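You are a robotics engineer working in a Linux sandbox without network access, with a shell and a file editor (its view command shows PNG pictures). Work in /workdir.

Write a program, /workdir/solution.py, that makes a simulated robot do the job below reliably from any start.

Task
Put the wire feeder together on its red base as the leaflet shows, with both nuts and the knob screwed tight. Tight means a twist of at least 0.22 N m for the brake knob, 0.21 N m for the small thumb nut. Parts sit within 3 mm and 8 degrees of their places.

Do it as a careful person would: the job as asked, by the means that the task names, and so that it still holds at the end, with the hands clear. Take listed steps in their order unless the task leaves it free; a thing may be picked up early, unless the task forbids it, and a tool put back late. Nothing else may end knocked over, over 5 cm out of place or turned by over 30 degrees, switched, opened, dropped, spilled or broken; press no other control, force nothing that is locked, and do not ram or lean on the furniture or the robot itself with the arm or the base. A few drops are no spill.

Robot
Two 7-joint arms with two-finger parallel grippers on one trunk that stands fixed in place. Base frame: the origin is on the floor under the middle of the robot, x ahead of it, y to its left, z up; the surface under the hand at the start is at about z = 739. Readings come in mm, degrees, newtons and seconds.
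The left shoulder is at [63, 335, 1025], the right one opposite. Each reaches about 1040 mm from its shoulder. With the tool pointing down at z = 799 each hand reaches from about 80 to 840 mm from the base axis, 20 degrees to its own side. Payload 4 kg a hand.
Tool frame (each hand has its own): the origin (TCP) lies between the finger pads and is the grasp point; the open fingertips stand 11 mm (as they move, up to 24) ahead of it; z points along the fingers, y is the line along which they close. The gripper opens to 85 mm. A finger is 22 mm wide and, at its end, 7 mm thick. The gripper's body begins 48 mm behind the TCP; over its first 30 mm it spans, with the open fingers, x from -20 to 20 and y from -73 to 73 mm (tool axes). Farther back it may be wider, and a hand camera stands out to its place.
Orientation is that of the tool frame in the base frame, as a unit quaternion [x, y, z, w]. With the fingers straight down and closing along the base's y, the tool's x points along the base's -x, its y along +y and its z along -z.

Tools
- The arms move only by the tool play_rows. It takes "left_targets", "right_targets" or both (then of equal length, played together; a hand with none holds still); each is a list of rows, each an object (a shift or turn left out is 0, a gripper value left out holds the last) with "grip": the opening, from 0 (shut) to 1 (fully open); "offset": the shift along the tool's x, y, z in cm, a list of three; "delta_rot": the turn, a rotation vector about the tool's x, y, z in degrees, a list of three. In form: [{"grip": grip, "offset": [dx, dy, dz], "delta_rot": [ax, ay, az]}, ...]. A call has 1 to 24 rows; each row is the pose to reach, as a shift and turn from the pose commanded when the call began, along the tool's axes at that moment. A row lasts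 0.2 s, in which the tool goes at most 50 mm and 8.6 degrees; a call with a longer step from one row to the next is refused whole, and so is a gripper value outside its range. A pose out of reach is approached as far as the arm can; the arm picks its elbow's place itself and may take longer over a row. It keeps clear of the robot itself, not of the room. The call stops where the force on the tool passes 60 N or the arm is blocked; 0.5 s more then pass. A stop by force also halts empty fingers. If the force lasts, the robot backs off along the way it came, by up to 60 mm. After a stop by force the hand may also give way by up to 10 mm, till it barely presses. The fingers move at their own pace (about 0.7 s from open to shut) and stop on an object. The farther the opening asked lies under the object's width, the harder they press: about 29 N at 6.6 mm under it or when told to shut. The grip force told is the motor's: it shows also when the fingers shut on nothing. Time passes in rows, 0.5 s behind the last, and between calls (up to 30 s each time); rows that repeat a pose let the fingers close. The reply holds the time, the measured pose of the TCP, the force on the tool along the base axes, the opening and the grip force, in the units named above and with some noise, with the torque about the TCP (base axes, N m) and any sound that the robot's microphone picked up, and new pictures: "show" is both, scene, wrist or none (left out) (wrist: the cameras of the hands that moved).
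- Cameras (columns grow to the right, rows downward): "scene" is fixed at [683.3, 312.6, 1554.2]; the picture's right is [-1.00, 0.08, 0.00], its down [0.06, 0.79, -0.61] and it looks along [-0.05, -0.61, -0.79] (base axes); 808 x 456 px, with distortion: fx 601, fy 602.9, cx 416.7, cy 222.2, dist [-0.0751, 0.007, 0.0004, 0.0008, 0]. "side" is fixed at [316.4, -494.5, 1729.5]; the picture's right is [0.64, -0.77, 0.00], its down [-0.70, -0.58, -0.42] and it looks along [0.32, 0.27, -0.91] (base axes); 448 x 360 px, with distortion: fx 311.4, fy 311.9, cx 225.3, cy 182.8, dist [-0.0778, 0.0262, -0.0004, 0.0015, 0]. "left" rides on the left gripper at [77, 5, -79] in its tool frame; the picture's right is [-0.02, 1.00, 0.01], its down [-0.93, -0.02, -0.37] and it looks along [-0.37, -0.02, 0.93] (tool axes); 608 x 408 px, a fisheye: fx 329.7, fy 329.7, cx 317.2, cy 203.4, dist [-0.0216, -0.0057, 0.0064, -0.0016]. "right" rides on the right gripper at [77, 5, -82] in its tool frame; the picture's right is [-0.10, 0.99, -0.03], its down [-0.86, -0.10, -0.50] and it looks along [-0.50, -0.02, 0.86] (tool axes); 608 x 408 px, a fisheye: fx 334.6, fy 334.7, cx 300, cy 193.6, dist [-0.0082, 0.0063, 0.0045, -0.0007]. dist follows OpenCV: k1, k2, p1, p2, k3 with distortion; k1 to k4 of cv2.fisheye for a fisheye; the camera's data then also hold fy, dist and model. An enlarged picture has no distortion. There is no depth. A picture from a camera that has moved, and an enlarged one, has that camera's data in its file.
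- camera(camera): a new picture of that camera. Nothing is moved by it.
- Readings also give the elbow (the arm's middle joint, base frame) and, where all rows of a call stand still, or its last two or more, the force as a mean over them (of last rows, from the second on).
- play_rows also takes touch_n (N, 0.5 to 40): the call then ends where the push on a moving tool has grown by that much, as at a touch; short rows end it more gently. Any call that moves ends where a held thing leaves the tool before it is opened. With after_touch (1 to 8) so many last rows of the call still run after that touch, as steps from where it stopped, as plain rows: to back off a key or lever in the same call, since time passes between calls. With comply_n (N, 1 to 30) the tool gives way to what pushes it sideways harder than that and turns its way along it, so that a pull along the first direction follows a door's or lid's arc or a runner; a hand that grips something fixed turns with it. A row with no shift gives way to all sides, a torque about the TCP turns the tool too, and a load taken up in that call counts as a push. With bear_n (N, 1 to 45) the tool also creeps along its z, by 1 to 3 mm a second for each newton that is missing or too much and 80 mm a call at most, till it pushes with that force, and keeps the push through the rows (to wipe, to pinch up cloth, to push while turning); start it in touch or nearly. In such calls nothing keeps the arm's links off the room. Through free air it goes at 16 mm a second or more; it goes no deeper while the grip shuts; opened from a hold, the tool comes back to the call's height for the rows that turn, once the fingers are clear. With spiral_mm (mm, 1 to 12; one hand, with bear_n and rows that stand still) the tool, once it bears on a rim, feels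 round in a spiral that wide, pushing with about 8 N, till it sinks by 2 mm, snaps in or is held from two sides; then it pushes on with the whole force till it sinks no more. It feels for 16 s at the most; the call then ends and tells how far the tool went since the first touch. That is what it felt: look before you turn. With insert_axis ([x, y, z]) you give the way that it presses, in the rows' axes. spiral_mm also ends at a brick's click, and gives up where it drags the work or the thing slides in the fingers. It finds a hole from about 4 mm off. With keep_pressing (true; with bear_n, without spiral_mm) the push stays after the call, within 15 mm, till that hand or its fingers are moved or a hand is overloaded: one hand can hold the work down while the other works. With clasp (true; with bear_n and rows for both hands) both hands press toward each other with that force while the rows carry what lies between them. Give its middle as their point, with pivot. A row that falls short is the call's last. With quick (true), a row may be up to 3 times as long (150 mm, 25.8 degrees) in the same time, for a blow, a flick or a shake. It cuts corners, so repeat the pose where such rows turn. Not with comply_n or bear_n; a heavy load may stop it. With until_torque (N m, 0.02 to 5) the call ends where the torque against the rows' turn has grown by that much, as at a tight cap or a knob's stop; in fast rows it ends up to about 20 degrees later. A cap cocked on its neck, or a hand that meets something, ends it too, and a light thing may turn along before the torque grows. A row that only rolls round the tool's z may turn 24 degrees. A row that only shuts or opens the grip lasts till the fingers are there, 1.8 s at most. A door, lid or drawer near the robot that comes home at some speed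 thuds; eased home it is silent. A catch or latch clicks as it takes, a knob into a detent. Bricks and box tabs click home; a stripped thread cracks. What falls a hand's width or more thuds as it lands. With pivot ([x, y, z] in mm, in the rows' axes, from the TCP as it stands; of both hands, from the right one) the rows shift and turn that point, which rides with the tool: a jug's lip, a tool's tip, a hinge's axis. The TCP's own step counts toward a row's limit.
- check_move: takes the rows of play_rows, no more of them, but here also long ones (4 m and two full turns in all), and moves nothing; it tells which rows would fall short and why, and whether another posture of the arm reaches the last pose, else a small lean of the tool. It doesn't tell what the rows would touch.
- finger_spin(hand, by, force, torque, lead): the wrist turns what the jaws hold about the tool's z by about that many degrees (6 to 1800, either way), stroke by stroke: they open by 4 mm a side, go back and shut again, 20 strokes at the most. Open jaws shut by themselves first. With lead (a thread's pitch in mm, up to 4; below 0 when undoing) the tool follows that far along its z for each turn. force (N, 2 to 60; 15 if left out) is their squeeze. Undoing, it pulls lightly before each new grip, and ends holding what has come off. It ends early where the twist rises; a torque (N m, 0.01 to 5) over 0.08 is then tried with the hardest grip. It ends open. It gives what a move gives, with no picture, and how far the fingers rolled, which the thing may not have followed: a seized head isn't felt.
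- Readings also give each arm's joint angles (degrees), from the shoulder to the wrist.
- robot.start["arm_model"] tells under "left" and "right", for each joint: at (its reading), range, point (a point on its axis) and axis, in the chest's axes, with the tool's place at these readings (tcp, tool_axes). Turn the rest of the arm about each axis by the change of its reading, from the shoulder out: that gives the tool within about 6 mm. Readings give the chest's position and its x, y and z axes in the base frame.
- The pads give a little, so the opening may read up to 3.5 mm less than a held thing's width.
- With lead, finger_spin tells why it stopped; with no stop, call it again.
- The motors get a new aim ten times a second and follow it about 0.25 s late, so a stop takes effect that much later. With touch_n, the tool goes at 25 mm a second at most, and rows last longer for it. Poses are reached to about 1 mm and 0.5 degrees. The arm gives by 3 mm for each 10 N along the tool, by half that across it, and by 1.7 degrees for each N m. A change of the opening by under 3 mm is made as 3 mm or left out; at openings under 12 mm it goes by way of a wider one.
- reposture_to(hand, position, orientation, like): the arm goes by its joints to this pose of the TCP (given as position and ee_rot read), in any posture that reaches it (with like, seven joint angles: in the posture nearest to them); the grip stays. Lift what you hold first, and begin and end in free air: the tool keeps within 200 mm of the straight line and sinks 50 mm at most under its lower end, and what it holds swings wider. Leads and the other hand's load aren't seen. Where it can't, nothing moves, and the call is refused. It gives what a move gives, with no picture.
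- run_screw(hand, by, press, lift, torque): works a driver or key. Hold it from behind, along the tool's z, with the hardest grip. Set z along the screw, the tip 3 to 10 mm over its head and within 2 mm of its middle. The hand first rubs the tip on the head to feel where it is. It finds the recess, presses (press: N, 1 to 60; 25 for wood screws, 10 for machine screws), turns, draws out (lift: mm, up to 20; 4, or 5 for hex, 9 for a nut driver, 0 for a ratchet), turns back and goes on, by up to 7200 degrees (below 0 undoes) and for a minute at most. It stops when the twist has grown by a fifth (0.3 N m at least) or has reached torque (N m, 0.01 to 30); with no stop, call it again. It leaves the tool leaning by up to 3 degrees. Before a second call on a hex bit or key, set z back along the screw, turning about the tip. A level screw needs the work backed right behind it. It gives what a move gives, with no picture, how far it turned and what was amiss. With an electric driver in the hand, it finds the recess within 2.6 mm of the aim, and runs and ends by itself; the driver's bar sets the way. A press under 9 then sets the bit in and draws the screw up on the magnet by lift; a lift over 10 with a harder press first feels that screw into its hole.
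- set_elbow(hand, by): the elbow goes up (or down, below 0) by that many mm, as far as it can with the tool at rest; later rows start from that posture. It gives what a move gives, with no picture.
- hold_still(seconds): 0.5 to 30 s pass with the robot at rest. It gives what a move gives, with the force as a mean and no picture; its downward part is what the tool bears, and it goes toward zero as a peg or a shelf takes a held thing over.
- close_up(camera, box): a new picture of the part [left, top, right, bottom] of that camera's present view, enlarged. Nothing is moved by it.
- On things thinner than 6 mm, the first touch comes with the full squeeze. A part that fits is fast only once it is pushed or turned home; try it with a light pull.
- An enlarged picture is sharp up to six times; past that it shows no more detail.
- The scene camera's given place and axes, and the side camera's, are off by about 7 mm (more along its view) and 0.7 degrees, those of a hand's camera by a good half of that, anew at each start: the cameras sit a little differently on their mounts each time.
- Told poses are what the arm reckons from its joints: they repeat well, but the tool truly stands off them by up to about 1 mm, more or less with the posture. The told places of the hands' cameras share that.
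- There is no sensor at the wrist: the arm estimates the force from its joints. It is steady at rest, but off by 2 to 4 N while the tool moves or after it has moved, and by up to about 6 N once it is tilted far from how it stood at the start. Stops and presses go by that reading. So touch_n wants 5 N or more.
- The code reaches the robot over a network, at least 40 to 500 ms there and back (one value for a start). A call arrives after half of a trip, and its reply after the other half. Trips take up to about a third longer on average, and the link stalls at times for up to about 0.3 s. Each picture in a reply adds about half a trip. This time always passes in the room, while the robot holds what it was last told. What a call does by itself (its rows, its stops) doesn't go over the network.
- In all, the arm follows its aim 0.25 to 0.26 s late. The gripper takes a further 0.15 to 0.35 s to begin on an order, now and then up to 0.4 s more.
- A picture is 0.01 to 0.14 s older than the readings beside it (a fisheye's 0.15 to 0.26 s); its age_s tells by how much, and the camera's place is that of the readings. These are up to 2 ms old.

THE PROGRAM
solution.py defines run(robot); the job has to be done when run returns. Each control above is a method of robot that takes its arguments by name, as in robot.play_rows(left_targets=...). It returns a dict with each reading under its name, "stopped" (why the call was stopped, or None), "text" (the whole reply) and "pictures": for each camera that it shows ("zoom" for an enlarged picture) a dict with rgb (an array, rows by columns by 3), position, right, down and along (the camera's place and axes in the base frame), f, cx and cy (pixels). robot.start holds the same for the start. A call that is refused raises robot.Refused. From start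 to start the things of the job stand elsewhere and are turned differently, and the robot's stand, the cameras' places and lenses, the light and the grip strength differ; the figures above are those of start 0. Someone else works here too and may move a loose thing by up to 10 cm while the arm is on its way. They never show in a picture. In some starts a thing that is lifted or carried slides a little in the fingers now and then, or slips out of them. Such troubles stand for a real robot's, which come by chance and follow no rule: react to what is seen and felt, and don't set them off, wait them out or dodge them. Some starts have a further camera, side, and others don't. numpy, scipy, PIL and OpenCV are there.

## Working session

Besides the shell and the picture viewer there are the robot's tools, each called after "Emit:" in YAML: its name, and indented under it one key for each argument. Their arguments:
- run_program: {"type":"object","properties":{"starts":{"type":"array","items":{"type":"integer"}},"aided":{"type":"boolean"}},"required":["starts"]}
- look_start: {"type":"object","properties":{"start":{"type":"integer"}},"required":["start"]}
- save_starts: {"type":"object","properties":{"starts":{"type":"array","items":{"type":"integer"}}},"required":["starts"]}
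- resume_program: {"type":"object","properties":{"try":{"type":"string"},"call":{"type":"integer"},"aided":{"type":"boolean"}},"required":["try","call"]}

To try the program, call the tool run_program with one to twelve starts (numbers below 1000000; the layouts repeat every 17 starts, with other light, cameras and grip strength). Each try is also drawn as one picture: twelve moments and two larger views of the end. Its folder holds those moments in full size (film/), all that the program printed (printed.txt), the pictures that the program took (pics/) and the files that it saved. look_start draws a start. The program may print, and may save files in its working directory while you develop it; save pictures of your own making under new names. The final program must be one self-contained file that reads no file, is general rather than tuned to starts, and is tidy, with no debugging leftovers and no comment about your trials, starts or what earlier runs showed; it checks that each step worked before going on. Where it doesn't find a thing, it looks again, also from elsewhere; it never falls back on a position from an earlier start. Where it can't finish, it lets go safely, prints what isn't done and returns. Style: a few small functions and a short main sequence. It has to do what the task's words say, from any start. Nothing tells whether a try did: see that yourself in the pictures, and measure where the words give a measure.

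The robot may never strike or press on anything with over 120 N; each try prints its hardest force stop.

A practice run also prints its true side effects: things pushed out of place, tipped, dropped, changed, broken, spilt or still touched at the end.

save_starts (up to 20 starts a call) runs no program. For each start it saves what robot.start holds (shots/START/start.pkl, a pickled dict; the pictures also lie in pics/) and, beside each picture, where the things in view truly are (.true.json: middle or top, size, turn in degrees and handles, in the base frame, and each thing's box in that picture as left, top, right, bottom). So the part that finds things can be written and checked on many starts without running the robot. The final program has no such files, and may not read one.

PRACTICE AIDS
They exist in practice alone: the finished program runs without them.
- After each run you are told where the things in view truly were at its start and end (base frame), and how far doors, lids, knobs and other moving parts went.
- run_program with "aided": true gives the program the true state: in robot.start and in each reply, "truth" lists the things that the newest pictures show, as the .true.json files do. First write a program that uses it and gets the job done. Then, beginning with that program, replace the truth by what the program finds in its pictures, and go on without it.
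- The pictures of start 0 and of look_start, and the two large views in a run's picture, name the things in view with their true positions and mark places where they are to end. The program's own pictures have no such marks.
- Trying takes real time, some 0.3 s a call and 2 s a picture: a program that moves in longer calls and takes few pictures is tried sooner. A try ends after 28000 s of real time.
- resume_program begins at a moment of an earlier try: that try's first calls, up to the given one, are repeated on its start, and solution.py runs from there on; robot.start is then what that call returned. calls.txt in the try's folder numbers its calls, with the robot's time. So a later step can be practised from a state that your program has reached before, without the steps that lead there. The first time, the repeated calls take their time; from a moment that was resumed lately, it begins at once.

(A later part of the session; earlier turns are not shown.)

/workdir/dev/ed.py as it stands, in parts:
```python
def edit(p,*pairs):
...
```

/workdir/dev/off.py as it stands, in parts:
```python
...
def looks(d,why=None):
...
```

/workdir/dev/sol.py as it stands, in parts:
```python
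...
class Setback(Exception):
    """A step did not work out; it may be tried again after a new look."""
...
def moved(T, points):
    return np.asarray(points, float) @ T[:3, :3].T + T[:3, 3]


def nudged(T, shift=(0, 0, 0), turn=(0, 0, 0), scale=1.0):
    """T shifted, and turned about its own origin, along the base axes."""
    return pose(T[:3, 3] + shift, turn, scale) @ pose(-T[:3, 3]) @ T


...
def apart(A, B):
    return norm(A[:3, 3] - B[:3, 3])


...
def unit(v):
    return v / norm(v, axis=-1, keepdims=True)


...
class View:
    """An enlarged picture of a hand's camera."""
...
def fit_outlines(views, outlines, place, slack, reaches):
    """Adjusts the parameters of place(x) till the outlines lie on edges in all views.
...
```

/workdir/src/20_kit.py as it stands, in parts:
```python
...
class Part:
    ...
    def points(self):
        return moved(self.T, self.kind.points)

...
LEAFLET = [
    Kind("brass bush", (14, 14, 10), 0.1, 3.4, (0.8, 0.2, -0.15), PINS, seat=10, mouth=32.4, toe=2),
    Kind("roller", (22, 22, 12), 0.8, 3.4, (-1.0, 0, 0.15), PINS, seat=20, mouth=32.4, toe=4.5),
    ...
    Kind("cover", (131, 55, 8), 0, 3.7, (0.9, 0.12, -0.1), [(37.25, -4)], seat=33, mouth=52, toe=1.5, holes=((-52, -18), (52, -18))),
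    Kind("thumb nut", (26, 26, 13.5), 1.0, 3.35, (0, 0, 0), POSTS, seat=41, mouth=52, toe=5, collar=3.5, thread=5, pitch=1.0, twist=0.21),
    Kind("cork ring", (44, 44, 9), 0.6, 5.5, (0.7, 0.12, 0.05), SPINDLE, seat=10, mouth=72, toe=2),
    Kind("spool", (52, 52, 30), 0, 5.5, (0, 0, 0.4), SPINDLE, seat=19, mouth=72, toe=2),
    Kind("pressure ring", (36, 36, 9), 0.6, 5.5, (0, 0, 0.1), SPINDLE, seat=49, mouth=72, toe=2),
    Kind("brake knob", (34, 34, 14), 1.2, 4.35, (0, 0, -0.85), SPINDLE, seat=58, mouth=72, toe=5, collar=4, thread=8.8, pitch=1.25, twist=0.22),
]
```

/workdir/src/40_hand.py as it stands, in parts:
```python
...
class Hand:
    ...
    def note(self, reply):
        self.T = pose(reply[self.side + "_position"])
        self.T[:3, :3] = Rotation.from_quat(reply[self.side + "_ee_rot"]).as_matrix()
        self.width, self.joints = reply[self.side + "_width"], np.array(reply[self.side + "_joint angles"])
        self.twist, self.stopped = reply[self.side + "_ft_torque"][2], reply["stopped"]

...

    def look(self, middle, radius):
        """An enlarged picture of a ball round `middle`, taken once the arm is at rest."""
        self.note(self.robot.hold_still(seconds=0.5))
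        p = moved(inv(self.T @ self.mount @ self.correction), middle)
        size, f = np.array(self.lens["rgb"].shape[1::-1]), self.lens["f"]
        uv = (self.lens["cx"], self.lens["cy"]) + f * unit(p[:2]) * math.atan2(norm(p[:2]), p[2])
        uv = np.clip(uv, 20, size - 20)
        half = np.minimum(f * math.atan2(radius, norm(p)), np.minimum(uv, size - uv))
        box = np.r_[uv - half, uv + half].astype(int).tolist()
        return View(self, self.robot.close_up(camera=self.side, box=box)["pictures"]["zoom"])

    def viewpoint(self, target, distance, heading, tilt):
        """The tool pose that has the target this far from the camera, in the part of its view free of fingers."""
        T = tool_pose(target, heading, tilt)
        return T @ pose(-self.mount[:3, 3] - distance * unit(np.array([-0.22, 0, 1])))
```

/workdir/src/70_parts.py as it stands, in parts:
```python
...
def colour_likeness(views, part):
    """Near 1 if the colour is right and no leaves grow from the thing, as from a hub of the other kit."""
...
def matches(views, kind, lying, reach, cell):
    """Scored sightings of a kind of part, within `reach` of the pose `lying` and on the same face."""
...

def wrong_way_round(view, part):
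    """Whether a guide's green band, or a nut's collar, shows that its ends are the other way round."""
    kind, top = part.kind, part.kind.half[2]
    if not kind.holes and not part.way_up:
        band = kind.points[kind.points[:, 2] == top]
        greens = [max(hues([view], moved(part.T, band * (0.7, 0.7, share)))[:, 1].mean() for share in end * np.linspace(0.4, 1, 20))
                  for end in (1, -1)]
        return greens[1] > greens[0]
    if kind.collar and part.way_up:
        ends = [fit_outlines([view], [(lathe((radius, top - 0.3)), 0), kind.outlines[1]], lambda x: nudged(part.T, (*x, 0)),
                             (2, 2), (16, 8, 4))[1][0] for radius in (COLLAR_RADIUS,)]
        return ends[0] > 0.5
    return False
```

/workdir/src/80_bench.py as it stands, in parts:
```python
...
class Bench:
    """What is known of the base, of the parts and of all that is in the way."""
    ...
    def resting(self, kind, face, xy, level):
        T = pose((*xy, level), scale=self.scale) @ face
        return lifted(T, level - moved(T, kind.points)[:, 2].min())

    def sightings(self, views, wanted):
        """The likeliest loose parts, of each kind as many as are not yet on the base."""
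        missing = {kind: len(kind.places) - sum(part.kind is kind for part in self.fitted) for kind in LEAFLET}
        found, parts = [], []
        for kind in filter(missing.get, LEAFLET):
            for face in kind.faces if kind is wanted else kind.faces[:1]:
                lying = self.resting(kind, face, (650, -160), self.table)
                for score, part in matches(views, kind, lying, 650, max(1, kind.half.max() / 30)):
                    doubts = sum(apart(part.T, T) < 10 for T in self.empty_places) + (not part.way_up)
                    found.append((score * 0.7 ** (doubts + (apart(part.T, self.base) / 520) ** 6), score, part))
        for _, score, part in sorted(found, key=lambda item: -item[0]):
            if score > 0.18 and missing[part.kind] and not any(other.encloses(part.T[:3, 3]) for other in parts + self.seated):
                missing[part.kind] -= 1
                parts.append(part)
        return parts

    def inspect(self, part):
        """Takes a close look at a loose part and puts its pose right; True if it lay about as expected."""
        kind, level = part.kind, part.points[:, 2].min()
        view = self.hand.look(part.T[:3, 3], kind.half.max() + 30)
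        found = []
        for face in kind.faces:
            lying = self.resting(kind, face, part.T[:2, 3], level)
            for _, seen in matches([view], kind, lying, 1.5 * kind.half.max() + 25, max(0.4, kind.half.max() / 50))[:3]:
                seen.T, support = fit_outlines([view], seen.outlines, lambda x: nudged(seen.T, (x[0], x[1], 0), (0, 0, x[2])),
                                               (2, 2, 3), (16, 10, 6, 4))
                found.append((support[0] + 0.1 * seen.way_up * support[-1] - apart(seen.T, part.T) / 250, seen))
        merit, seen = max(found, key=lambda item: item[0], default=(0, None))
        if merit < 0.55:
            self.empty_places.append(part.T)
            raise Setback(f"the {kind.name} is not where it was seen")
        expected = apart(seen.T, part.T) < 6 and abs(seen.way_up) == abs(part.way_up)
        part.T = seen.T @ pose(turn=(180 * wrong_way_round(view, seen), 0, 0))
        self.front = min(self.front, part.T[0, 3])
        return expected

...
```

```bash
cd /workdir && cat dev/dbg.py dev/build.sh dev/ed.py dev/lg.py dev/t_ov.py dev/off.py dev/resume.py; ls dev runs
```

```text
# ================= DEBUG WRAPPERS (development only)
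import time as _time, traceback as _tb, pickle as _pk
np.set_printoptions(suppress=True, linewidth=220, precision=2)
_S = {"n": 0, "t": 0, "log": None, "truth": None, "sup": None}
def _log(*a):
    if _S["log"] is None: _S["log"] = open("log.txt", "w")
    print(f"c{_S['n']} z{len(_LOOKS) - 1}", *" ".join(map(str, a)).replace("[ ", "[").split(" "), file=_S["log"], flush=True) if "Traceback" in str(a) else print(f"c{_S['n']} z{len(_LOOKS) - 1}", " ".join(" ".join(map(str, a)).split()).replace("[ ", "[").replace(" ]", "]"), file=_S["log"], flush=True)
def _rv(T): return Rotation.from_matrix(T[:3, :3] / norm(T[:3, 0])).as_rotvec(degrees=True)
class _Robot:
    def __init__(s, r): s._r = r; s.start = r.start; s.Refused = r.Refused
    def __getattr__(s, name):
        f = getattr(s._r, name)
        def g(**k):
            try: rep = f(**k)
            except s.Refused as e:
                _log("REFUSED", name, str(e)[:300], _S["rep"]["right_joint angles"], np.array(k.get("like", [])), np.array(k.get("position", []))); raise
            _S["n"] += 1; _S["t"] = rep.get("time", _S["t"]); _S["rep"] = rep
            if rep.get("truth"): _S["truth"] = rep["truth"]
            if rep.get("stopped"): _log("   stop:", name, str(rep["stopped"])[:160], np.array(rep["right_position"]), np.array(rep["right_wrist_force"]))
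            for line in rep["text"].splitlines():
                if "sound" in line.lower() or "heard" in line.lower(): _log("   SOUND", line[:160])
            b = _S.get("bench")
            if b is not None and hasattr(b, "walls") and "right_elbow" in rep:
                d = b.walls[0] @ (*rep["right_elbow"][:2], 1)
                if d < _S.get("elbow", 110) - 5: _S["elbow"] = d; _log("   ELBOW near wall", round(d), rep["right_elbow"], rep["right_joint angles"])
            return rep
        return g
def _wrap(owner, name, after=None, before=None):
    f = owner[name] if isinstance(owner, dict) else getattr(owner, name)
    def g(*a, **k):
        pre = before(*a, **k) if before else None
        r = f(*a, **k)
        if after: after(r, pre, *a, **k)
        return r
    owner.__setitem__(name, g) if isinstance(owner, dict) else setattr(owner, name, g)
_G = globals()
_wrap(_G, "fit_outlines", lambda r, p, *a, **k: (_S.__setitem__("sup", r[1]), _S.setdefault("sups", []).append(r[1])))
_wrap(Bench, "__init__", lambda r, p, b, *a: _S.__setitem__("bench", b))
_wrap(Bench, "survey", lambda r, p, b, *a: _log("survey base", b.base[:3, 3], round(bearing(b.base[:, 0]), 2), round(b.scale, 4), "parts",
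      " ".join(f"{q.kind.name.split()[-1]}({q.T[0,3]:.0f},{q.T[1,3]:.0f}){'' if q.way_up == 1 else '!'}" for q in sorted(b.loose, key=lambda q: LEAFLET.index(q.kind)))))
def _pre_inspect(b, q): _S["sups"] = []; return q.T.copy()
_wrap(Bench, "inspect", lambda r, p, b, q: _log("  inspect", q.T[:2, 3], "moved", (q.T - p)[:2, 3], "up", q.way_up, "sup", *_S["sups"], r), _pre_inspect)
_wrap(Bench, "check_base", lambda r, p, b, *a: _log("  base d", (b.base - p)[:2, 3], round(bearing(b.base[:, 0]) - bearing(p[:, 0]), 2), "sup", _S["sup"], r), lambda b, *a: b.base.copy())
_wrap(_G, "check_load", lambda r, p, b: _log("  load d", (b.hold.load.T - p)[:3, 3], _rv(b.hold.load.T @ inv(p)), "sup", _S["sup"], "w", round(b.hand.width - b.hold.width, 1), r), lambda b: b.hold.load.T.copy())
_wrap(_G, "take", None, lambda b, q, h: _log("  take tilt", h.tilt, "open", round(h.opening - h.width, 1), "q", b.hand.posture(h.T).round()))
_wrap(_G, "set_down", None, lambda b, q: _log("  set_down", q.T[:3, 3], q.way_up))
_wrap(_G, "put_on", lambda r, p, b, *a: _log("  put_on: over seat", round(b.hand.T[2, 3] - r, 2)))
_wrap(_G, "stroke", lambda r, p, h, *a: _log("    stroke", r, "z", round(h.T[2, 3], 1), "F", _S["rep"]["right_wrist_force"], "w", h.width, "q", h.joints))
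_wrap(_G, "height_over_seat", lambda r, p, *a: _log("  height", np.round(r, 2), "sup", _S["sup"]))
_wrap(_G, "fit_part", None, lambda b, k, pl: _log(k.name.upper(), pl))
_wrap(_G, "recover", None, lambda *a: _log("SETBACK", _tb.format_exc().splitlines()[-1].split(": ", 1)[-1], *_S["sups"][-4:]))
_LOOKS = []
def _glide(r, p, h, T, **k):
    import sys
    _log(".glide", sys._getframe(2).f_code.co_name, "off", (h.T - T)[:3, 3], "rot", _rv(h.T @ inv(T)), "F", _S["rep"]["right_wrist_force"], "q3", h.joints[2])
_wrap(Hand, "glide_to", _glide)
def _save_state(b, k, pl):
    pk = lambda L: [(LEAFLET.index(q.kind), q.T) for q in L]
    d = dict(b.__dict__, loose=pk(b.loose), fitted=pk(b.fitted), hold=None, hand={a: v for a, v in b.hand.__dict__.items() if a != "robot"})
    if b.base is not None: d["others"] = b.others.astype(np.float32); _pk.dump(d, open(f"state{_S['n']}.pkl", "wb"))
_wrap(_G, "fit_part", None, _save_state)
def _note_look(v, p, h, *a):
    import sys
    f = sys._getframe(2); b = _S["bench"]; L = f.f_locals
    pk = lambda q: (LEAFLET.index(q.kind), q.T.copy()) if q is not None else None
    _LOOKS.append(dict(why=f.f_code.co_name, call=_S["n"], width=h.width, correction=h.correction, tint=h.tint, doubt=h.doubt, base=b.base, part=pk(L.get("part")), seat=L.get("seat"),
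                       load=pk(b.hold.load) if b.hold else None, fitted=[pk(q) for q in b.fitted], truth=_S["rep"].get("truth")))
_wrap(Hand, "look", _note_look)
_run = run
def run(robot):
    t0 = _time.process_time()
    _pk.dump(robot.start, open("start.pkl", "wb"))
    try: _run(_Robot(robot))
    except Exception: _log("CRASH", _tb.format_exc()); print(_tb.format_exc()[-900:])
    b = _S.get("bench")
    if b is not None and b.base is not None: _pk.dump((b.base, b.hand.correction), open("cal.pkl", "wb"))
    _pk.dump(_LOOKS, open("looks.pkl", "wb"))
    _log("END cpu", round(_time.process_time() - t0), "fitted", len(b.fitted) if b else None)
    print("fitted", len(b.fitted), "calls", _S["n"], "time", _S["t"])
#!/bin/sh
# usage: build.sh [extra files appended after src]
cd /workdir; cat src/*.py > dev/sol.py; cat src/*.py "$@" > solution.py
def edit(p,*pairs):
    p='/workdir/'+p; s=open(p).read()
    for a,b in pairs:
        if isinstance(a,tuple):
            i=s.index(a[0]); j=s.index(a[1],i) if a[1] else len(s); s=s[:i]+b+s[j:]
        else:
            assert s.count(a)==1,(p,a,s.count(a)); s=s.replace(a,b)
    open(p,'w').write(s)
# notable lines of logs
import sys,glob,re
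num=lambda s:[float(x) for x in re.findall(r'-?\d+\.?\d*',s)]
for d in sorted(sum((glob.glob('/workdir/runs/'+a) for a in sys.argv[1:]),[]),key=lambda d:(d.split('_start')[0],int(d.split('start')[1]))):
    print('==',d.split('/')[-1]); head=''
    for l in open(d+'/log.txt'):
        l=l.rstrip(); w=l.split(' ',2)[-1]; B=[num(x) for x in re.findall(r'\[([^\]]*)\]',w)]
        if re.match(r'[A-Z ]+ \(',w): head=w.split(' (')[0].split()[-1]; continue
        ok=False
        if w.startswith('inspect'): ok='up 1' in w and w.endswith('True') and max(b[0] for b in B[2:])>0.75
        if w.startswith('take'): ok=abs(num(w)[0])<45
        if w.startswith('base d'): ok=max(map(abs,B[0]))<1 and B[1][0]>0.8
        if w.startswith('load d'): ok=max(map(abs,B[0]+B[1]))<0.9 and B[2][0]>0.7
        if w.startswith('height'): ok=abs(num(w)[0])<1.6 and B[-1][0]>0.6
        if w.startswith('put_on'): ok=abs(num(w)[0])<1 or head in('NUT','KNOB')
        if w.startswith(('stroke','set_down','survey','.')): ok=True
        if w.startswith('stop') and head in('NUT','KNOB') and 'changed by as much' in w: ok=True
        if not re.match(r'c\d+ z',l): ok=not re.match(r'\w*(Error|Refused|Stop)',l)
        if not ok: print(' ',head,l.replace('the force on the tool changed by as much as was asked; the commanded pose now lies on the row\'s line, as far along as the tool g','TOUCH').replace('play_rows stopped in ','').replace(' (right hand)','')[:190])
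# overlays: t_ov.py cols scale RUN:idx,idx ...   (scale<0: no overlay)
import sys; sys.path.insert(0,'/workdir/dev')
from off import *
ims=[]; k=float(sys.argv[2])
for a in sys.argv[3:]:
  r,ix=a.split(':'); r=r.replace('s','_start')
  for l in looks('/workdir/runs/'+r,list(map(int,ix.split(',')))):
    v=l['view']; im=bgr(v.rgb*(0.7+0.3*v.clear[...,None]))
    if k>0:
        if l['load']: draw(v,v.tool@l['load'].T,[s for s,_ in l['load'].outlines],im,(255,0,255))
        if l['part']: draw(v,l['part'].T,[s for s,_ in l['part'].outlines],im,(0,0,255) if l['why']=='inspect' else (0,255,0))
        if l['base'] is not None: draw(v,l['base'],[s for s,_ in BASE_OUTLINES],im,(255,255,0))
    im=small(im,abs(k)*608/max(im.shape)); cv2.putText(im,f"{a.split(':')[0]}:{l['i']} {l['why'][:10]}",(2,12),0,0.4,(0,255,255),1); ims.append(im)
cv2.imwrite('/workdir/view/a.png',mont(ims,int(sys.argv[1])))
import sys,glob,json,pickle,time; sys.path.insert(0,'/workdir/dev')
from sol import *; from mont import mont; from truth import truth
from PIL import Image
np.set_printoptions(suppress=True,linewidth=220,precision=2)
def pic(f):
    c=json.load(open(f[:-4]+'.json')); c['rgb']=np.array(Image.open(f).convert('RGB')); return c
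class Fake:
    def __init__(s,n): s.start=pickle.load(open(f'/workdir/shots/{n}/start.pkl','rb'))
def bgr(a): return np.clip(a,0,255).astype(np.uint8)[...,::-1].copy()
def draw(v,T,solids,im=None,col=(255,255,0)):
    im=bgr(v.rgb*(0.6+0.4*v.clear[...,None])) if im is None else im
    for s in solids:
        for p in v.pixels(moved(T,v.outline(T,s)[0])): cv2.circle(im,(int(p[0]+.5),int(p[1]+.5)),1,col,-1)
    return im
def small(im,k): return cv2.resize(im,None,fx=k,fy=k,interpolation=cv2.INTER_AREA)
class Run:
    def __init__(s,d):
        s.d=d; s.start=pickle.load(open(d+'/start.pkl','rb')); s.hand=Hand(s,'right'); s.files=sorted(glob.glob(d+'/pics/*zoom*.png'))
    def views(s,a=0,b=None): return [View(s.hand,pic(f)) for f in s.files[a:b]]
def rv(T): return Rotation.from_matrix(T[:3,:3]/norm(T[:3,0])).as_rotvec(degrees=True)
def load(s):
    r=Run(f'/workdir/data/{s}'); V=r.views(); base,r.hand.correction=pickle.load(open(r.d+'/cal.pkl','rb')); r.hand.doubt=0.7
    t=np.median([v.rgb[::8,::8] for v in V[14:19]],(0,1,2)); r.hand.tint=t/t.max()
    return r.hand,base,V
import sol,os
def bench_of(s,fresh=False):
    hand,base,V=load(s); b=Bench(hand); f=f'/workdir/data/bench{s}.pkl'
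    if fresh or not os.path.exists(f):
        sol.scan_table=lambda *a:V[:14]; sol.find_base=lambda *a:0; sol.calibrate=lambda *a:base
        hand.park=lambda:0; hand.grip=lambda w:0
        b.survey(LEAFLET[0]); d=dict(b.__dict__); d.pop('hand'); d['loose']=[(LEAFLET.index(p.kind),p.T) for p in b.loose]; pickle.dump(d,open(f,'wb'))
    b.__dict__.update(pickle.load(open(f,'rb'))); b.loose=[Part(LEAFLET[i],T) for i,T in b.loose]
    return b
def looks(d,why=None):
    r=Run(d); L=pickle.load(open(d+'/looks.pkl','rb')); out=[]
    files=sorted(r.files,key=lambda f:int(os.path.basename(f).split('_')[0]))
    for i,(l,f) in enumerate(zip(L,files)):
        if why is None or l['why']==why or (not isinstance(why,str) and i in why):
            h=Hand(r,'right'); h.width,h.correction,h.tint,h.doubt=l['width'],l['correction'],l['tint'],l['doubt']
            mk=lambda q:Part(LEAFLET[q[0]],q[1].copy()) if q else None
            l=dict(l,i=i,view=View(h,pic(f)),hand=h,part=mk(l['part']),load=mk(l['load']),fitted=[mk(q) for q in l['fitted']],file=f); yield l
# resume.py RUN CALL [n parts] [extra files] -> solution.py that goes on from the saved state
import sys,glob,pickle,base64,zlib,subprocess,numpy as np
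d=glob.glob('/workdir/runs/'+sys.argv[1])[0]; S=pickle.load(open(f'{d}/state{sys.argv[2]}.pkl','rb'))
S['hand']['lens']=dict(S['hand']['lens'],rgb=np.zeros_like(S['hand']['lens']['rgb']))
open('/tmp/res.py','w').write(f'''
import base64, zlib
_STATE = _pk.loads(zlib.decompress(base64.b64decode("{base64.b64encode(zlib.compress(pickle.dumps(S))).decode()}")))
def _restore(robot):
    _S["n"] = {sys.argv[2]}
    hand = Hand.__new__(Hand); hand.__dict__.update(_STATE.pop("hand")); hand.robot = robot
    b = Bench(hand); b.__dict__.update(_STATE)
    b.loose, b.fitted = ([Part(LEAFLET[i], T) for i, T in L] for L in (b.loose, b.fitted))
    return b
def _run(robot):
    b = _restore(robot)
    for kind, place in [(k, p) for k in LEAFLET for p in k.places][len(b.fitted):][:{sys.argv[3] if len(sys.argv)>3 else 99}]:
        if not persist(b, kind, place): return
    b.travel(b.hand.rest)
''')
subprocess.run(['/workdir/dev/build.sh','dev/dbg.py','/tmp/res.py']+sys.argv[4:])
dev:
ba0.py
ba1.py
both.sh
build.sh
cal0.npy
dbg.py
dims.py
ed.py
fitlib.py
knurl.py
lg.py
mech.py
mont.py
nutz.py
off.py
p_survey.py
parts0.pkl
probe_lib.py
resume.py
sol.py
t_depth.py
t_dims.py
t_map.py
t_ov.py
t_parts.py
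t_plan.py
t_relief.py
t_show.py
t_stat.py
t_why.py
truth.py
z.py

runs:
005_start1
005_start13
005_start3
005_start7
006_start0
007_start0
008_start0
009_start0
010_start0
011_start0
012_start0
014_start0
014_start1
014_start2
014_start3
014_start4
014_start5
014_start6
014_start7
014_start8
015_start10
015_start11
015_start12
015_start13
015_start14
015_start15
015_start16
015_start9
016_start0
017_start0
018_start0
018_start1
018_start2
018_start3
019_start1
019_start10
019_start13
019_start14
019_start3
019_start4
019_start5
019_start7
```

```bash
cd /workdir && cat dev/t_depth.py dev/t_plan.py dev/both.sh; python dev/lg.py '019*' | cut -c1-220 | head -80
```

```text
import sys; sys.path.insert(0,'/workdir/dev')
from off import *
np.set_printoptions(precision=1)
for d in sys.argv[1:]:
    print('\n'+d); row=''
    for l in looks('/workdir/runs/'+d,'check_load'):
        v=l['view']
        if l['why']=='check_load':
            p=l['load']; T0,s0=fit_outlines([v],p.outlines,lambda x:v.tool@nudged(p.T,(x[0],x[1],0)),(3,.3),(24,12,6))
            T,sup=fit_outlines([v],p.outlines,lambda x:v.tool@nudged(p.T,x[:3]),(3,.3,3),(24,12,6,4))
            T2,s2=fit_outlines([v],p.outlines,lambda x:v.tool@nudged(p.T,x[:3],(0,x[3],0)),(3,.3,3,5),(24,12,6,4))
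            f=lambda T:(inv(v.tool)@T-p.T)[:3,3]
            print(f"{p.kind.name.split()[-1][:4]}{l['i']} {f(T0)[0]:.1f}/{s0[0]:.1f} {f(T)[0]:.1f},{f(T)[2]:.1f} {f(T2)[0]:.1f},{f(T2)[2]:.1f},{rv(inv(v.tool)@T2@inv(p.T))[1]:.1f}/{s2[0]:.1f}",end=' | ')
import sys; sys.path.insert(0,'/workdir/dev')
from off import *
cv2.setNumThreads(1)
ALL=pickle.load(open('/workdir/data/all.pkl','rb'))
def tilt_of(T): return round(math.degrees(math.asin(T[2,0])))
for s in map(int,sys.argv[2:]):
    t=time.process_time(); b=bench_of(s,sys.argv[1]=='f'); h=b.hand; out=[f'{time.process_time()-t:.0f}s']; t=time.process_time()
    def sw(T): h.aim=h.T=T; h.joints=h.posture(T); sw.n+=1
    h.swing_to=sw; h.grip=lambda w:setattr(h,'width',w); sw.n=0; sw(h.rest)
    for k in LEAFLET:
        P=[p for p in b.loose if p.kind is k]
        if len(P)!=len(k.places) or any(norm(ALL[s][k.name]-p.T[:2,3],axis=1).min()>4 for p in P): out.append(f'WRONG {k.name} {[p.T[:2,3] for p in P]}')
        for place in k.places:
            seat=pose((*place,k.seat+k.half[2])); p=min([p for p in b.loose if p.kind is k],key=lambda p:norm(p.T[:2,3]-h.shoulder[:2]))
            try:
                while 1:
                    hold,placed=next_move(b,p,seat); T=hold.T; b.hold=None; b.travel(lifted(T,HOVER),hold.opening); room=b.obstacles(p).room(T,hand_points(round(hold.opening)))
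                    if abs(hold.tilt)>40 or room<9 or hold.opening-hold.width<10: out.append(f'{k.name[-5:]}({p.T[0,3]:.0f},{p.T[1,3]:.0f})t{tilt_of(T)} l{math.degrees(T[2,1]):.0f} r{room:.0f}'+(' SLIDE' if hold.width==0 else ' narrow' if hold.opening-hold.width<10 else ''))
                    b.loose.remove(p); h.width=hold.width; b.hold=hold
                    if not placed: break
                    b.travel(lifted(hold.tool(placed.T),HOVER)); p=placed; b.loose.append(p)
                st=seating(b,hold,seat); b.travel(lifted(hold.tool(b.base@st),over_base(b,k)))
            except Setback as e:
                out.append(f'FAIL {k.name}({p.T[0,3]:.0f},{p.T[1,3]:.0f}) {str(e)[:16]}')
                if p in b.loose: b.loose.remove(p)
            b.fitted.append(Part(k,seat))
    print(s,sw.n,f'{time.process_time()-t:.0f}s',' | '.join(out),flush=True)
#!/bin/sh
export OMP_NUM_THREADS=1 OPENBLAS_NUM_THREADS=1
(python3 "$@" 0 1 2 3 4 5 6 7 & python3 "$@" 8 9 10 11 12 13 14 15 16; wait) 2>&1 | sort -n -s -k1,1
== 019_start1
  BUSH c128 z32 base d [0.1 0.26] -0.13 sup [0.76 0.4 0.97 0.73 0.88] True
  BUSH c168 z39 height -0.91 sup [0.6 0.77]
  GUIDE c301 z65 take tilt 60.0 open 15.4 q [18. 79. 0. 43. 41. -2. -41.]
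  GUIDE c323 z67 base d [-0.44 -0.17] 0.15 sup [0.8 0.55 0.7 0.8 1.] True
  COVER c335 z70 inspect [722.74 -392.71] moved [0.05 0.27] up 1 sup [0.73 1. 1.] [0.27 0. 0.46] [0.39 0. 0.42] True
  COVER c350 z73 height 1.64 sup [1. 0.92 0.79]
  NUT c390 z77 height 3.05 sup [0.39 0.65]
  NUT c396 z78 inspect [841.48 -180.89] moved [0.48 -0.89] up 1 sup [0.75 0.74] [0.43] [0.43] [0.13] [0.18 0.7] True
  NUT c416 z80 base d [-0.68 1.16] -0.43 sup [0.98 1. 0.38 0. 0.] True
  NUT c444 z82 height 3.72 sup [0.58 0.97]
  RING c474 z86 stop: row 16: TOUCH [449.8 -261.3 807.1] [2.4 -0.5 0.6]
  RING c475 z86 stop: row 10: it sank and bears again, or is held from two sides; the commanded pose is now the measured one [450.5 -260.8 783.7] [1.2 0.9 2.9]
  RING c480 z87 height -2.02 sup [0.81 0.63]
  SPOOL c497 z89 inspect [700.13 -139.93] moved [0.13 0.07] up 1 sup [0.75 1.] [0.22 0.19] [0.28] [0.26] [0.26] True
  KNOB c582 z101 height 2.17 sup [0.31 0.11]
  KNOB c583 z101 END cpu 53 fitted 19
== 019_start3
  BUSH c83 z23 inspect [577.49 166.38] moved [-0.51 -0.62] up 1 sup [0.69 0.77] True
  BUSH c98 z26 height -0.98 sup [0.39 0.76]
  BUSH c115 z28 inspect [598.27 70.06] moved [0.2 0.06] up 1 sup [0.73 0.77] [0.53] True
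  BUSH c130 z31 height -0.5 sup [0.56 0.69]
  BUSH c188 z40 load d [-0.46 -0.14 0.] [0. -0. 0.] sup [0.6 0.94] w -0.5 None
  ROLLER c275 z56 base d [-0.16 -0.03] 0.11 sup [0.73 0.4 0.95 0. 0.25] True
  ROLLER c311 z62 stop: row 8: TOUCHo [656.6 -37.4 794.6] [-1.4 -0.5 -1.]
  ROLLER c312 z62 stop: row 10: it sank and bears again, or is held from two sides; the commanded pose is now the measured one [655.8 -37.7 783.2] [-0.1 0.6 0.3]
  GUIDE c345 z67 stop: row 8: TOUCHo [522.1 -32.1 794.3] [-0.2 -0.8 0.6]
  GUIDE c346 z67 stop: row 10: it sank and bears again, or is held from two sides; the commanded pose is now the measured one [521.8 -33.2 785.1] [-1.1 -0.7 0.5]
  GUIDE c377 z71 base d [-1.17 -0.07] 0.06 sup [0.94 0.6 0.12 1. 1.] True
  COVER c389 z74 inspect [783.83 -44.8] moved [0.01 -1.15] up 1 sup [0.5 0.54 1.] [0.33 0.25 0.12] True
  COVER c406 z75 inspect [507.09 142.3] moved [-0.98 2.3] up 1 sup [0.65 0.96 1.] True
  COVER c413 z76 base d [1.09 0.1] 0.02 sup [1. 0.93 0. 0. 0.] True
  COVER c415 z77 load d [-1.52 0.53 -0.] [-0. 0. 0.] sup [0.64 0.54 0.88] w 0.9 None
  NUT c437 z81 stop: row 10: it sank and bears again, or is held from two sides; the commanded pose is now the measured one [552.7 -60.8 810.8] [-0.9 -0.1 0.5]
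  NUT c463 z83 inspect [599.43 240.89] moved [-1.57 -1.11] up 1 sup [0.67 0.94] [0.36] [0.19] [0.2] [0.09 0.97] True
  NUT c476 z84 inspect [577.7 79.97] moved [-0.37 -0.03] up 1 sup [0.75 0.9] [0.31 0.2] [0.5] [0.39] [0.44] [0.04 0.8] True
  NUT c480 z84 stop: row 5: the held thing left the tool; the commanded pose is now the measured one [577.9 80.1 803.] [-0.7 0.7 -1.7]
  NUT c480 z84 SETBACK the thumb nut is not in the fingers [0.5] [0.39] [0.44] [0.04 0.8]
  NUT c530 z99 inspect [577.04 79.23] moved [-0.96 -0.77] up 1 sup [0.71 0.93] [0.33 0.16] [0.53] [0.48] [0.39] [0.01 0.83] True
  SPOOL c587 z107 inspect [739.69 313.23] moved [-1.31 -0.77] up 1 sup [0.69 1.] [0.3] [0.23] [0.29] True
  SPOOL c601 z108 inspect [578.33 100.34] moved [0.27 0.34] up 1 sup [0.61 1.] [0.23 0.08] [0.24] True
  SPOOL c611 z110 load d [-1.73 -0.11 0.] [0. 0. 0.] sup [0.99 0.31] w -1.1 None
  SPOOL c613 z110 stop: row 12: TOUCH [470.8 -24.5 811.3] [-1.8 -0.2 -1.5]
  SPOOL c614 z110 stop: row 10: it sank and bears again, or is held from two sides; the commanded pose is now the measured one [469.8 -25.7 775.] [-0.9 0.6 -0.5]
  SPOOL c619 z111 height 2.14 sup [0.54 0.52]
  KNOB c642 z116 take tilt 60.0 open 14.0 q [42. 89. 0. 24. 0. 7. -0.]
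  KNOB c669 z119 stop: row 10: it sank and bears again, or is held from two sides; the commanded pose is now the measured one [470.6 -24.5 832.3] [0.1 -0.1 -0.4]
  KNOB c695 z120 END cpu 68 fitted 19
== 019_start4
  BUSH c92 z23 height -0.36 sup [0.36 0.7]
  BUSH c130 z31 height -0.86 sup [0.43 0.65]
  BUSH c166 z37 inspect [741.96 -8.79] moved [2.96 -0.79] up 0 sup [0.67] False
  BUSH c168 z38 inspect [741.91 -8.76] moved [-0.05 0.03] up 0 sup [0.63] True
  BUSH c183 z39 inspect [618.61 48.41] moved [-1.39 -1.59] up 1 sup [1. 0.94] [0.57] False
  ROLLER c206 z44 SETBACK the roller is not where it was seen
  ROLLER c256 z59 SETBACK the roller is not where it was seen
  ROLLER c306 z74 SETBACK the roller is not where it was seen
  ROLLER c308 z74 END cpu 60 fitted 5
== 019_start5
  BUSH c64 z19 SETBACK the brass bush is not where it was seen
  BUSH c114 z34 SETBACK the brass bush is not where it was seen
  BUSH c164 z49 SETBACK the brass bush is not where it was seen
  BUSH c166 z49 END cpu 50 fitted 0
== 019_start7
  BUSH c64 z19 inspect [486.28 -169.28] moved [2.28 -1.28] up 0 sup [0.59] False
  BUSH c67 z20 inspect [483.79 -168.91] moved [-2.5 0.37] up 1 sup [0.78 1.] [0.28] [0.74] False
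  BUSH c70 z21 inspect [487.23 -167.9] moved [3.44 1.01] up 0 sup [0.68] False
  BUSH c73 z22 inspect [483.65 -169.5] moved [-3.57 -1.59] up 1 sup [0.76 1.] [0.73] False
  BUSH c76 z23 inspect [486.24 -168.41] moved [2.59 1.08] up 0 sup [0.63] False
  BUSH c79 z24 inspect [484.53 -168.1] moved [-1.71 0.32] up 1 sup [0.95 0.82] [0.64] False
  BUSH c82 z25 inspect [486.41 -168.44] moved [1.88 -0.34] up 0 sup [0.63] False
  BUSH c85 z26 inspect [486.37 -167.78] moved [-0.04 0.66] up 0 sup [0.58] True
  BUSH c90 z26 stop: row 3: the held thing left the tool; the commanded pose is now the measured one [499.6 -166.4 788.5] [3. -0.9 -2.3]
  BUSH c90 z26 SETBACK the brass bush is not in the fingers [0.58]
  BUSH c140 z41 SETBACK the brass bush is not where it was seen [0.53]
  BUSH c190 z56 SETBACK the brass bush is not where it was seen [0.51]
  BUSH c192 z56 END cpu 52 fitted 0
== 019_start10
  BUSH c79 z22 height -0.27 sup [0.42 0.8]
  BUSH c83 z23 SETBACK the brass bush is not where it was seen
```

```bash
cd /workdir && python dev/lg.py '019*10' '019*13' '019*14' | cut -c1-200 | tail -62; python dev/t_ov.py 4 0.45 019s4:37,44 019s5:19 019s7:19,41 019s10:23 019s3:74,83
```

```text
== 019_start10
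  BUSH c79 z22 height -0.27 sup [0.42 0.8]
  BUSH c83 z23 SETBACK the brass bush is not where it was seen
  BUSH c133 z38 SETBACK the brass bush is not where it was seen
  BUSH c214 z59 height -0.63 sup [0.26 0.71]
  BUSH c218 z60 SETBACK the brass bush is not where it was seen
  BUSH c283 z78 height 0.74 sup [0.29 0.72]
  BUSH c315 z83 height -0.64 sup [0.38 0.78]
  COVER c480 z114 take tilt 64.0 open 23.7 q [5. 66. 0. 101. -35. -53. 8.]
  COVER c483 z114 stop: row 1: the held thing left the tool; the commanded pose is now the measured one [769. -403.8 763.5] [-1.8 0.1 0.7]
  COVER c483 z114 SETBACK the cover is not in the fingers [0.84 1. 0.] [0.56 0.46 0.17] [0.28 0. 0.]
  COVER c532 z129 inspect [788.82 -408.02] moved [0.63 0.25] up 1 sup [0.75 1. 0.83] True
  COVER c532 z129 take tilt 60.0 open 24.3 q [3. 62. 0. 110. -25. -52. 4.]
  COVER c547 z130 inspect [699.79 -377.76] moved [1.46 2.24] up 1 sup [0.53 0.92 0.96] [0.35 0. 0.42] [0.07 0.38 0.96] True
  COVER c556 z132 load d [-0.59 -0.41 0.] [-0. 0. -0.] sup [0.62 0.88 0.92] w 1.0 None
  NUT c566 z134 inspect [530.13 68.65] moved [0.13 -0.35] up 1 sup [0.66 0.83] [0.55] [0.07 0.7] True
  NUT c607 z138 inspect [787.62 -236.04] moved [-0.38 -0.04] up 1 sup [0.66 0.81] [0.38] [0.31] [0.27] [0. 0.65] True
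  NUT c625 z139 stop: reposture_to stopped: the held thing left the tool; the commanded pose is now the measured one [717.5 -238.2 828.9] [-0.8 -0.7 1.1]
  NUT c625 z139 SETBACK the arm was stopped: stopped: the held thing left the tool; the commanded pose is now the measured one [0.5] [0.47] [0.19] [0. 0.73]
  NUT c626 z139 CRASH Traceback (most recent call last):
  NUT c626 z139 END cpu 102 fitted 14
== 019_start13
  BUSH c73 z21 load d [0.15 -0.7 0.] [0. -0. 0.] sup [0.65 0.92] w -0.2 None
  BUSH c93 z25 load d [-0.36 -0.72 0.] [0. -0. -0.] sup [0.64 0.92] w -0.2 None
  BUSH c121 z28 stop: row 5: the held thing left the tool; the commanded pose is now the measured one [620. -640.1 805.2] [1.5 -0.8 -0.6]
  BUSH c121 z28 SETBACK the brass bush is not in the fingers [0.98 0.85] [0.6]
  BUSH c190 z47 inspect [732.43 -515.25] moved [1.43 -0.25] up 0 sup [0.6] False
  BUSH c192 z48 inspect [730.96 -516.16] moved [-1.47 -0.91] up 0 sup [0.56] True
  BUSH c207 z49 inspect [539.27 -399.83] moved [-0.48 0.17] up 1 sup [0.78 1.] [0.76] False
  COVER c411 z88 inspect [453.77 -303.27] moved [-0.37 0.19] up 1 sup [0.61 0.96 0.92] [0.26 0.12 0.29] True
  COVER c417 z88 stop: reposture_to stopped: the held thing left the tool; the commanded pose is now the measured one [600.6 -331.2 828.8] [0.6 -0.7 1.2]
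  COVER c417 z88 SETBACK the arm was stopped: stopped: the held thing left the tool; the commanded pose is now the measured one [0.61 0.96 0.92] [0.26 0.12 0.29]
  COVER c419 z88 CRASH Traceback (most recent call last):
  COVER c419 z88 END cpu 56 fitted 12
== 019_start14
  BUSH c98 z26 height 0.59 sup [0.4 0.83]
  BUSH c136 z34 height -0.17 sup [0.42 0.77]
  BUSH c140 z35 SETBACK the brass bush is not where it was seen [0.54]
  BUSH c190 z50 inspect [641.59 -471.49] moved [1.59 -1.49] up 0 sup [0.57] False
  BUSH c194 z51 inspect [638.54 -470.28] moved [-3.05 1.21] up 0 sup [0.61] True
  BUSH c199 z51 stop: row 1: the held thing left the tool; the commanded pose is now the measured one [638.6 -470.2 771.3] [-0.2 -0.2 0.8]
  BUSH c199 z51 SETBACK the brass bush is not in the fingers [0.61]
  ROLLER c302 z77 height -0.01 sup [0.59 0.88]
  ROLLER c360 z86 height 0.15 sup [0.59 0.8]
  GUIDE c431 z99 height 0.55 sup [0.55]
  COVER c446 z102 stop: row 6: TOUCHo [617.4 -238.7 813.9] [-0.3 -0.8 -1.]
  COVER c448 z102 stop: row 4: TOUCHo [615.5 -242.5 812.9] [0.9 0.5 -3.]
  COVER c450 z102 stop: row 4: TOUCHo [613.4 -244.7 812.3] [-0.2 1.4 -0.4]
  COVER c452 z102 stop: row 4: TOUCHo [611.1 -247.9 812.] [0.7 1. -0.2]
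  COVER c458 z104 load d [-0.32 -0.78 0.] [0. 0. -0.] sup [0.47 0.42 0.46] w 0.9 None
  COVER c460 z104 stop: row 8: TOUCHo [616.3 -239.4 812.1] [0.4 0.5 -0.1]
  COVER c462 z104 stop: row 4: TOUCHo [615.1 -242. 810.6] [0.6 0.4 -0.4]
  COVER c464 z104 stop: row 5: TOUCHo [613.1 -245.3 809.7] [0.3 0.8 -1.1]
  COVER c466 z104 stop: row 4: TOUCHo [611.6 -249.4 809.7] [0.7 0.6 -1.6]
  COVER c472 z106 load d [-0.2 -0.67 0.] [0. -0. 0.] sup [0.6 0.46 0.38] w 1.2 None
  COVER c474 z106 stop: row 9: TOUCHo [615.5 -239.3 809.4] [-0.7 -0.6 0.5]
  COVER c476 z106 stop: row 5: TOUCHo [614.6 -242.4 808.4] [-0.5 -0.4 -1.6]
  COVER c478 z106 stop: row 4: TOUCHo [612. -245.8 808.] [-0.5 -0.5 -0.2]
  COVER c480 z106 stop: row 5: TOUCHo [611.2 -249.3 807.7] [-0.4 -0.2 -0.6]
  COVER c481 z106 SETBACK the cover does not go on [0.98 0. 1. 0. 0.] [0.47 0.42 0.46] [0.98 0. 1. 0. 0.] [0.6 0.46 0.38]
  SPOOL c717 z143 height 1.79 sup [0.94 0.48]
  KNOB c775 z151 END cpu 114 fitted 19
```

View /workdir/view/a.png

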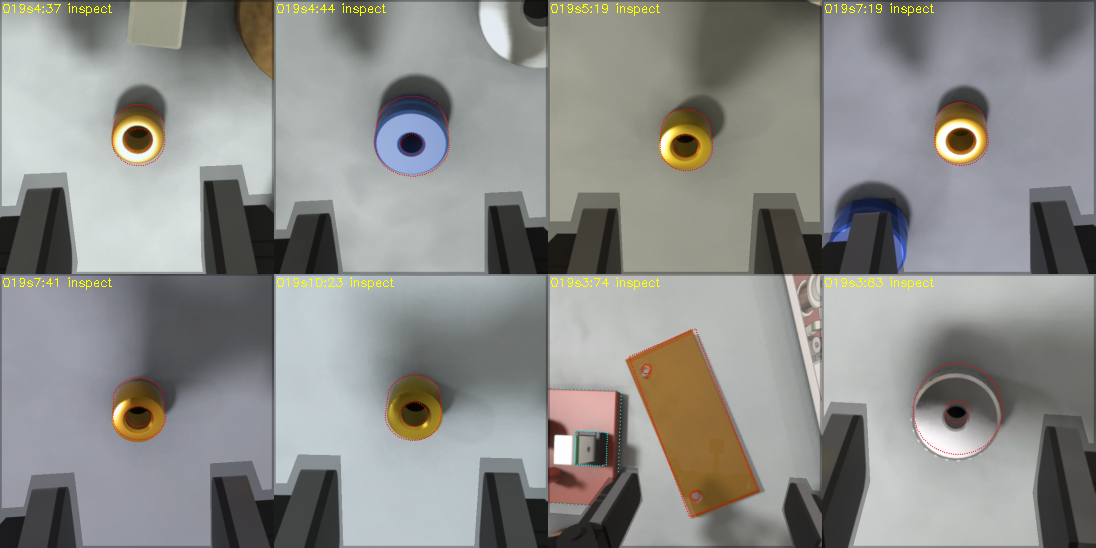

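```bash
cd /workdir && python dev/t_ov.py 5 0.4 019s1:72,73,77,82,87,101 019s3:26,77,111 019s10:59,132 019s14:77,99,102,143
```

```text
(no output)
```

View /workdir/view/a.png

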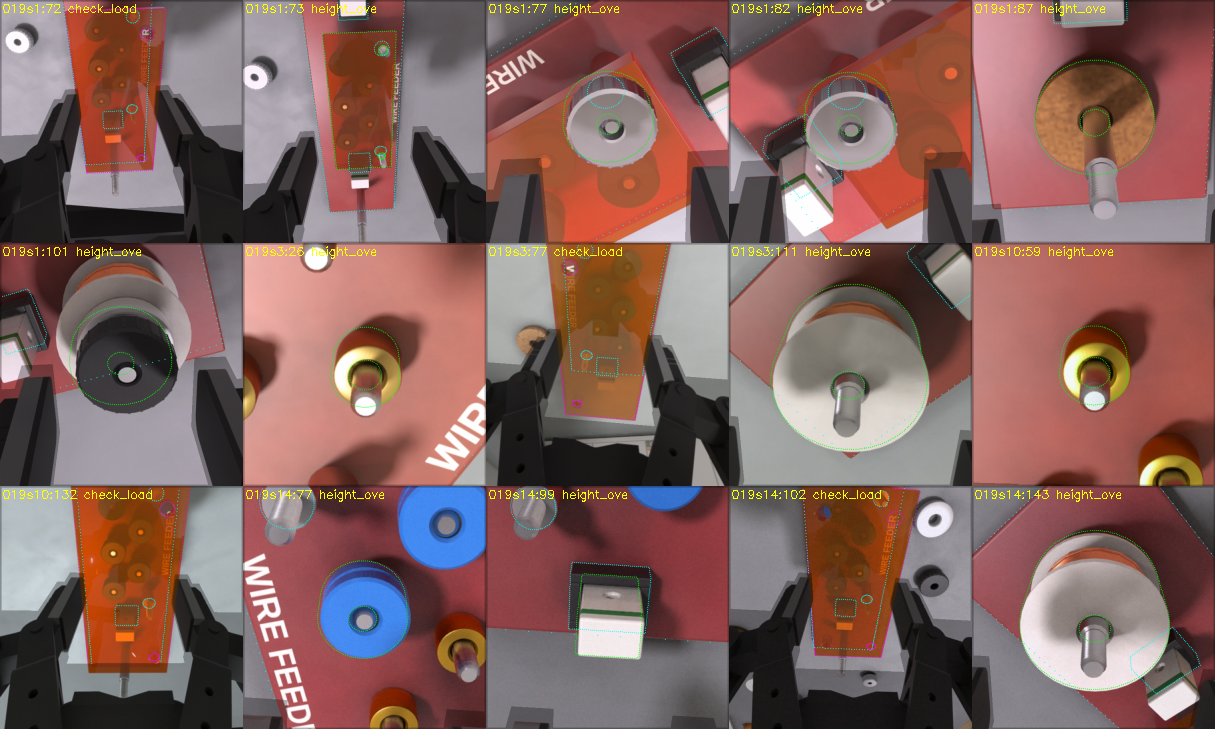

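```bash
cd /workdir && cat > /tmp/e.py <<'EOF'
import sys; sys.path.insert(0,'/workdir/dev')
from ed import edit
edit('src/20_kit.py',('(14, 14, 10), 0.1,','(14, 14, 10), 0.35,'),('(26, 26, 13.5), 1.0,','(26, 26, 13.5), 0.9,'),('(34, 34, 14), 1.2,','(34, 34, 14), 1.0,'),
 ('(44, 44, 9), 0.6,','(44, 44, 9), 0.7,'),('(36, 36, 9), 0.6,','(36, 36, 9), 0.7,'))
edit('src/40_hand.py',(('    def look(self, middle','    def viewpoint'),'''    def look(self, points, margin):
        """An enlarged picture of these points and a margin round them, taken once the arm is at rest."""
        self.note(self.robot.hold_still(seconds=0.5))
        p = moved(inv(self.T @ self.mount @ self.correction), np.atleast_2d(points))
        size, f = np.array(self.lens["rgb"].shape[1::-1]), self.lens["f"]
        uv = (self.lens["cx"], self.lens["cy"]) + f * unit(p[:, :2]) * np.arccos(unit(p)[:, 2:])
        middle = np.clip((uv.min(0) + uv.max(0)) / 2, 20, size - 20)
        half = np.min([np.ptp(uv, axis=0) / 2 + f * math.atan2(margin, norm(p.mean(0))), middle, size - middle], 0)
        box = np.r_[middle - half, middle + half].astype(int).tolist()
        return View(self, self.robot.close_up(camera=self.side, box=box)["pictures"]["zoom"])

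'''))
edit('src/70_parts.py',(('    found = []\n    for v, u in sorted(peaks','def wrong_way_round'),'''    return [(best[v, u], Part(kind, nudged(poses[which[v, u]], (u * cell - reach, v * cell - reach, 0))))
            for v, u in sorted(peaks, key=lambda peak: -best[tuple(peak)])[:60]]


'''))
edit('src/80_bench.py',('''                    doubts = sum(''','''                    score *= colour_likeness(views, part)
                    doubts = sum('''),
(('        view = self.hand.look(part.T[:3, 3], kind','        expected = apart'),'''        view = self.hand.look(part.points, 28)
        merit, seen = best_fit(view, [Part(kind, self.resting(kind, face, part.T[:2, 3], level)) for face in kind.faces])
        if merit < 0.55:
            self.empty_places.append(part.T)
            raise Setback(f"the {kind.name} is not where it was seen")
'''))
edit('src/70_parts.py',('def wrong_way_round','''def best_fit(view, guesses):
    """The pose near one of the guesses that best explains a close view, and how well it does."""
    found = [(0, None)]
    for guess in guesses:
        size = guess.kind.half.max()
        near = [part for _, part in matches([view], guess.kind, guess.T, 1.5 * size + 25, max(0.4, size / 50))
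                if apart(part.T, guess.T) < 14]
        for part, turn in itertools.product(near[:2], (0, 180) if len(guess.kind.holes) > 1 else [0]):
            T, support = fit_outlines([view], part.outlines, lambda x: nudged(part.T, (x[0], x[1], 0), (0, 0, turn + x[2])),
                                      (2, 2, 3), (16, 10, 6, 4))
            found.append((support.mean() + 0.1 * part.way_up, Part(part.kind, T)))
    return max(found, key=lambda item: item[0])


def wrong_way_round'''))
EOF
python /tmp/e.py && dev/build.sh dev/dbg.py && cat > dev/t_insp.py <<'EOF'
import sys; sys.path.insert(0,'/workdir/dev')
from off import *
import collections
R=collections.defaultdict(list)
for d in sum((sorted(glob.glob('/workdir/runs/'+a)) for a in sys.argv[1:]),[]):
    for l in looks(d,'inspect'):
        p=l['part']; k=p.kind; b=Bench(l['hand']); b.scale=norm(l['base'][:3,0]); lev=p.points[:,2].min()
        res=[best_fit(l['view'],[Part(k,b.resting(k,f,p.T[:2,3],lev))]) for f in k.faces]
        w=res[0][1] is not None and wrong_way_round(l['view'],res[0][1])
        R[k.name].append((res[0][0],max([r[0] for r in res[1:]]+[0]),d.split('/')[-1].replace('_start','s')+':'+str(l['i'])+('W' if w else '')))
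for k,v in R.items():
    print(k,len(v),'lowest',[f'{a:.2f}/{b:.2f} {n}' for a,b,n in sorted(v)[:5]],'closest',[f'{a:.2f}/{b:.2f} {n}' for a,b,n in sorted(v,key=lambda r:r[0]-r[1])[:4]],[n for _,_,n in v if n.endswith('W')])
EOF
python dev/t_insp.py '018*' '019*'
```

```text
brass bush 94 lowest ['0.00/0.00 018s1:19', '0.00/0.00 018s3:23', '0.00/0.00 019s10:60', '0.78/0.47 018s3:44', '0.81/0.52 019s3:27'] closest ['0.00/0.00 018s1:19', '0.00/0.00 018s3:23', '0.00/0.00 019s10:60', '0.96/0.72 019s7:22'] []
roller 58 lowest ['1.04/0.48 019s14:87', '1.05/0.54 019s14:82', '1.06/0.55 019s4:44', '1.06/0.60 018s0:57', '1.06/0.53 019s4:59'] closest ['1.09/0.65 019s14:74', '1.08/0.62 019s14:83', '1.06/0.60 018s0:57', '1.07/0.58 019s13:67'] []
wire guide 25 lowest ['1.00/0.44 019s10:110', '1.01/0.46 018s0:68', '1.04/0.61 018s3:86', '1.05/0.38 019s3:70', '1.06/0.56 019s3:64'] closest ['1.09/0.75 019s1:61', '1.10/0.76 018s3:90', '1.09/0.73 019s3:69', '1.07/0.67 018s3:91'] []
cover 15 lowest ['0.76/0.00 019s10:114', '0.95/0.00 019s3:74', '1.02/0.00 019s13:88', '1.04/0.00 019s10:129', '1.04/0.00 018s3:95'] closest ['0.76/0.00 019s10:114', '0.95/0.00 019s3:74', '1.02/0.00 019s13:88', '1.04/0.00 019s10:129'] []
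thumb nut 18 lowest ['0.78/0.30 018s2:79', '0.79/0.43 019s1:78', '0.81/0.38 019s10:138', '0.86/0.57 019s10:139', '0.86/0.50 019s3:83'] closest ['0.89/0.61 019s3:79', '0.86/0.57 019s10:139', '0.87/0.57 019s14:126', '0.91/0.56 019s1:79'] []
cork ring 9 lowest ['1.07/0.00 018s2:84', '1.07/0.00 018s0:84', '1.08/0.00 019s3:103', '1.09/0.00 019s14:134', '1.09/0.00 019s1:83'] closest ['1.07/0.00 018s2:84', '1.07/0.00 018s0:84', '1.08/0.00 019s3:103', '1.09/0.00 019s14:134'] []
spool 9 lowest ['1.08/0.38 019s14:140', '1.08/0.32 018s2:89', '1.08/0.31 019s1:89', '1.08/0.16 019s3:108', '1.08/0.33 018s0:89'] closest ['1.08/0.38 019s14:140', '1.10/0.40 019s3:107', '1.10/0.39 019s14:139', '1.08/0.33 018s0:89'] []
pressure ring 5 lowest ['0.95/0.52 019s1:93', '0.96/0.39 019s3:112', '0.97/0.54 019s14:144', '0.98/0.35 018s0:93', '0.99/0.43 018s2:94'] closest ['0.95/0.52 019s1:93', '0.97/0.54 019s14:144', '0.99/0.43 018s2:94', '0.96/0.39 019s3:112'] []
brake knob 7 lowest ['1.00/0.31 019s1:97', '1.01/0.36 018s2:98', '1.03/0.42 019s1:98', '1.03/0.40 019s3:116', '1.04/0.48 019s14:148'] closest ['1.04/0.48 019s14:148', '1.03/0.42 019s1:98', '1.06/0.44 018s0:97', '1.03/0.40 019s3:116'] []
```

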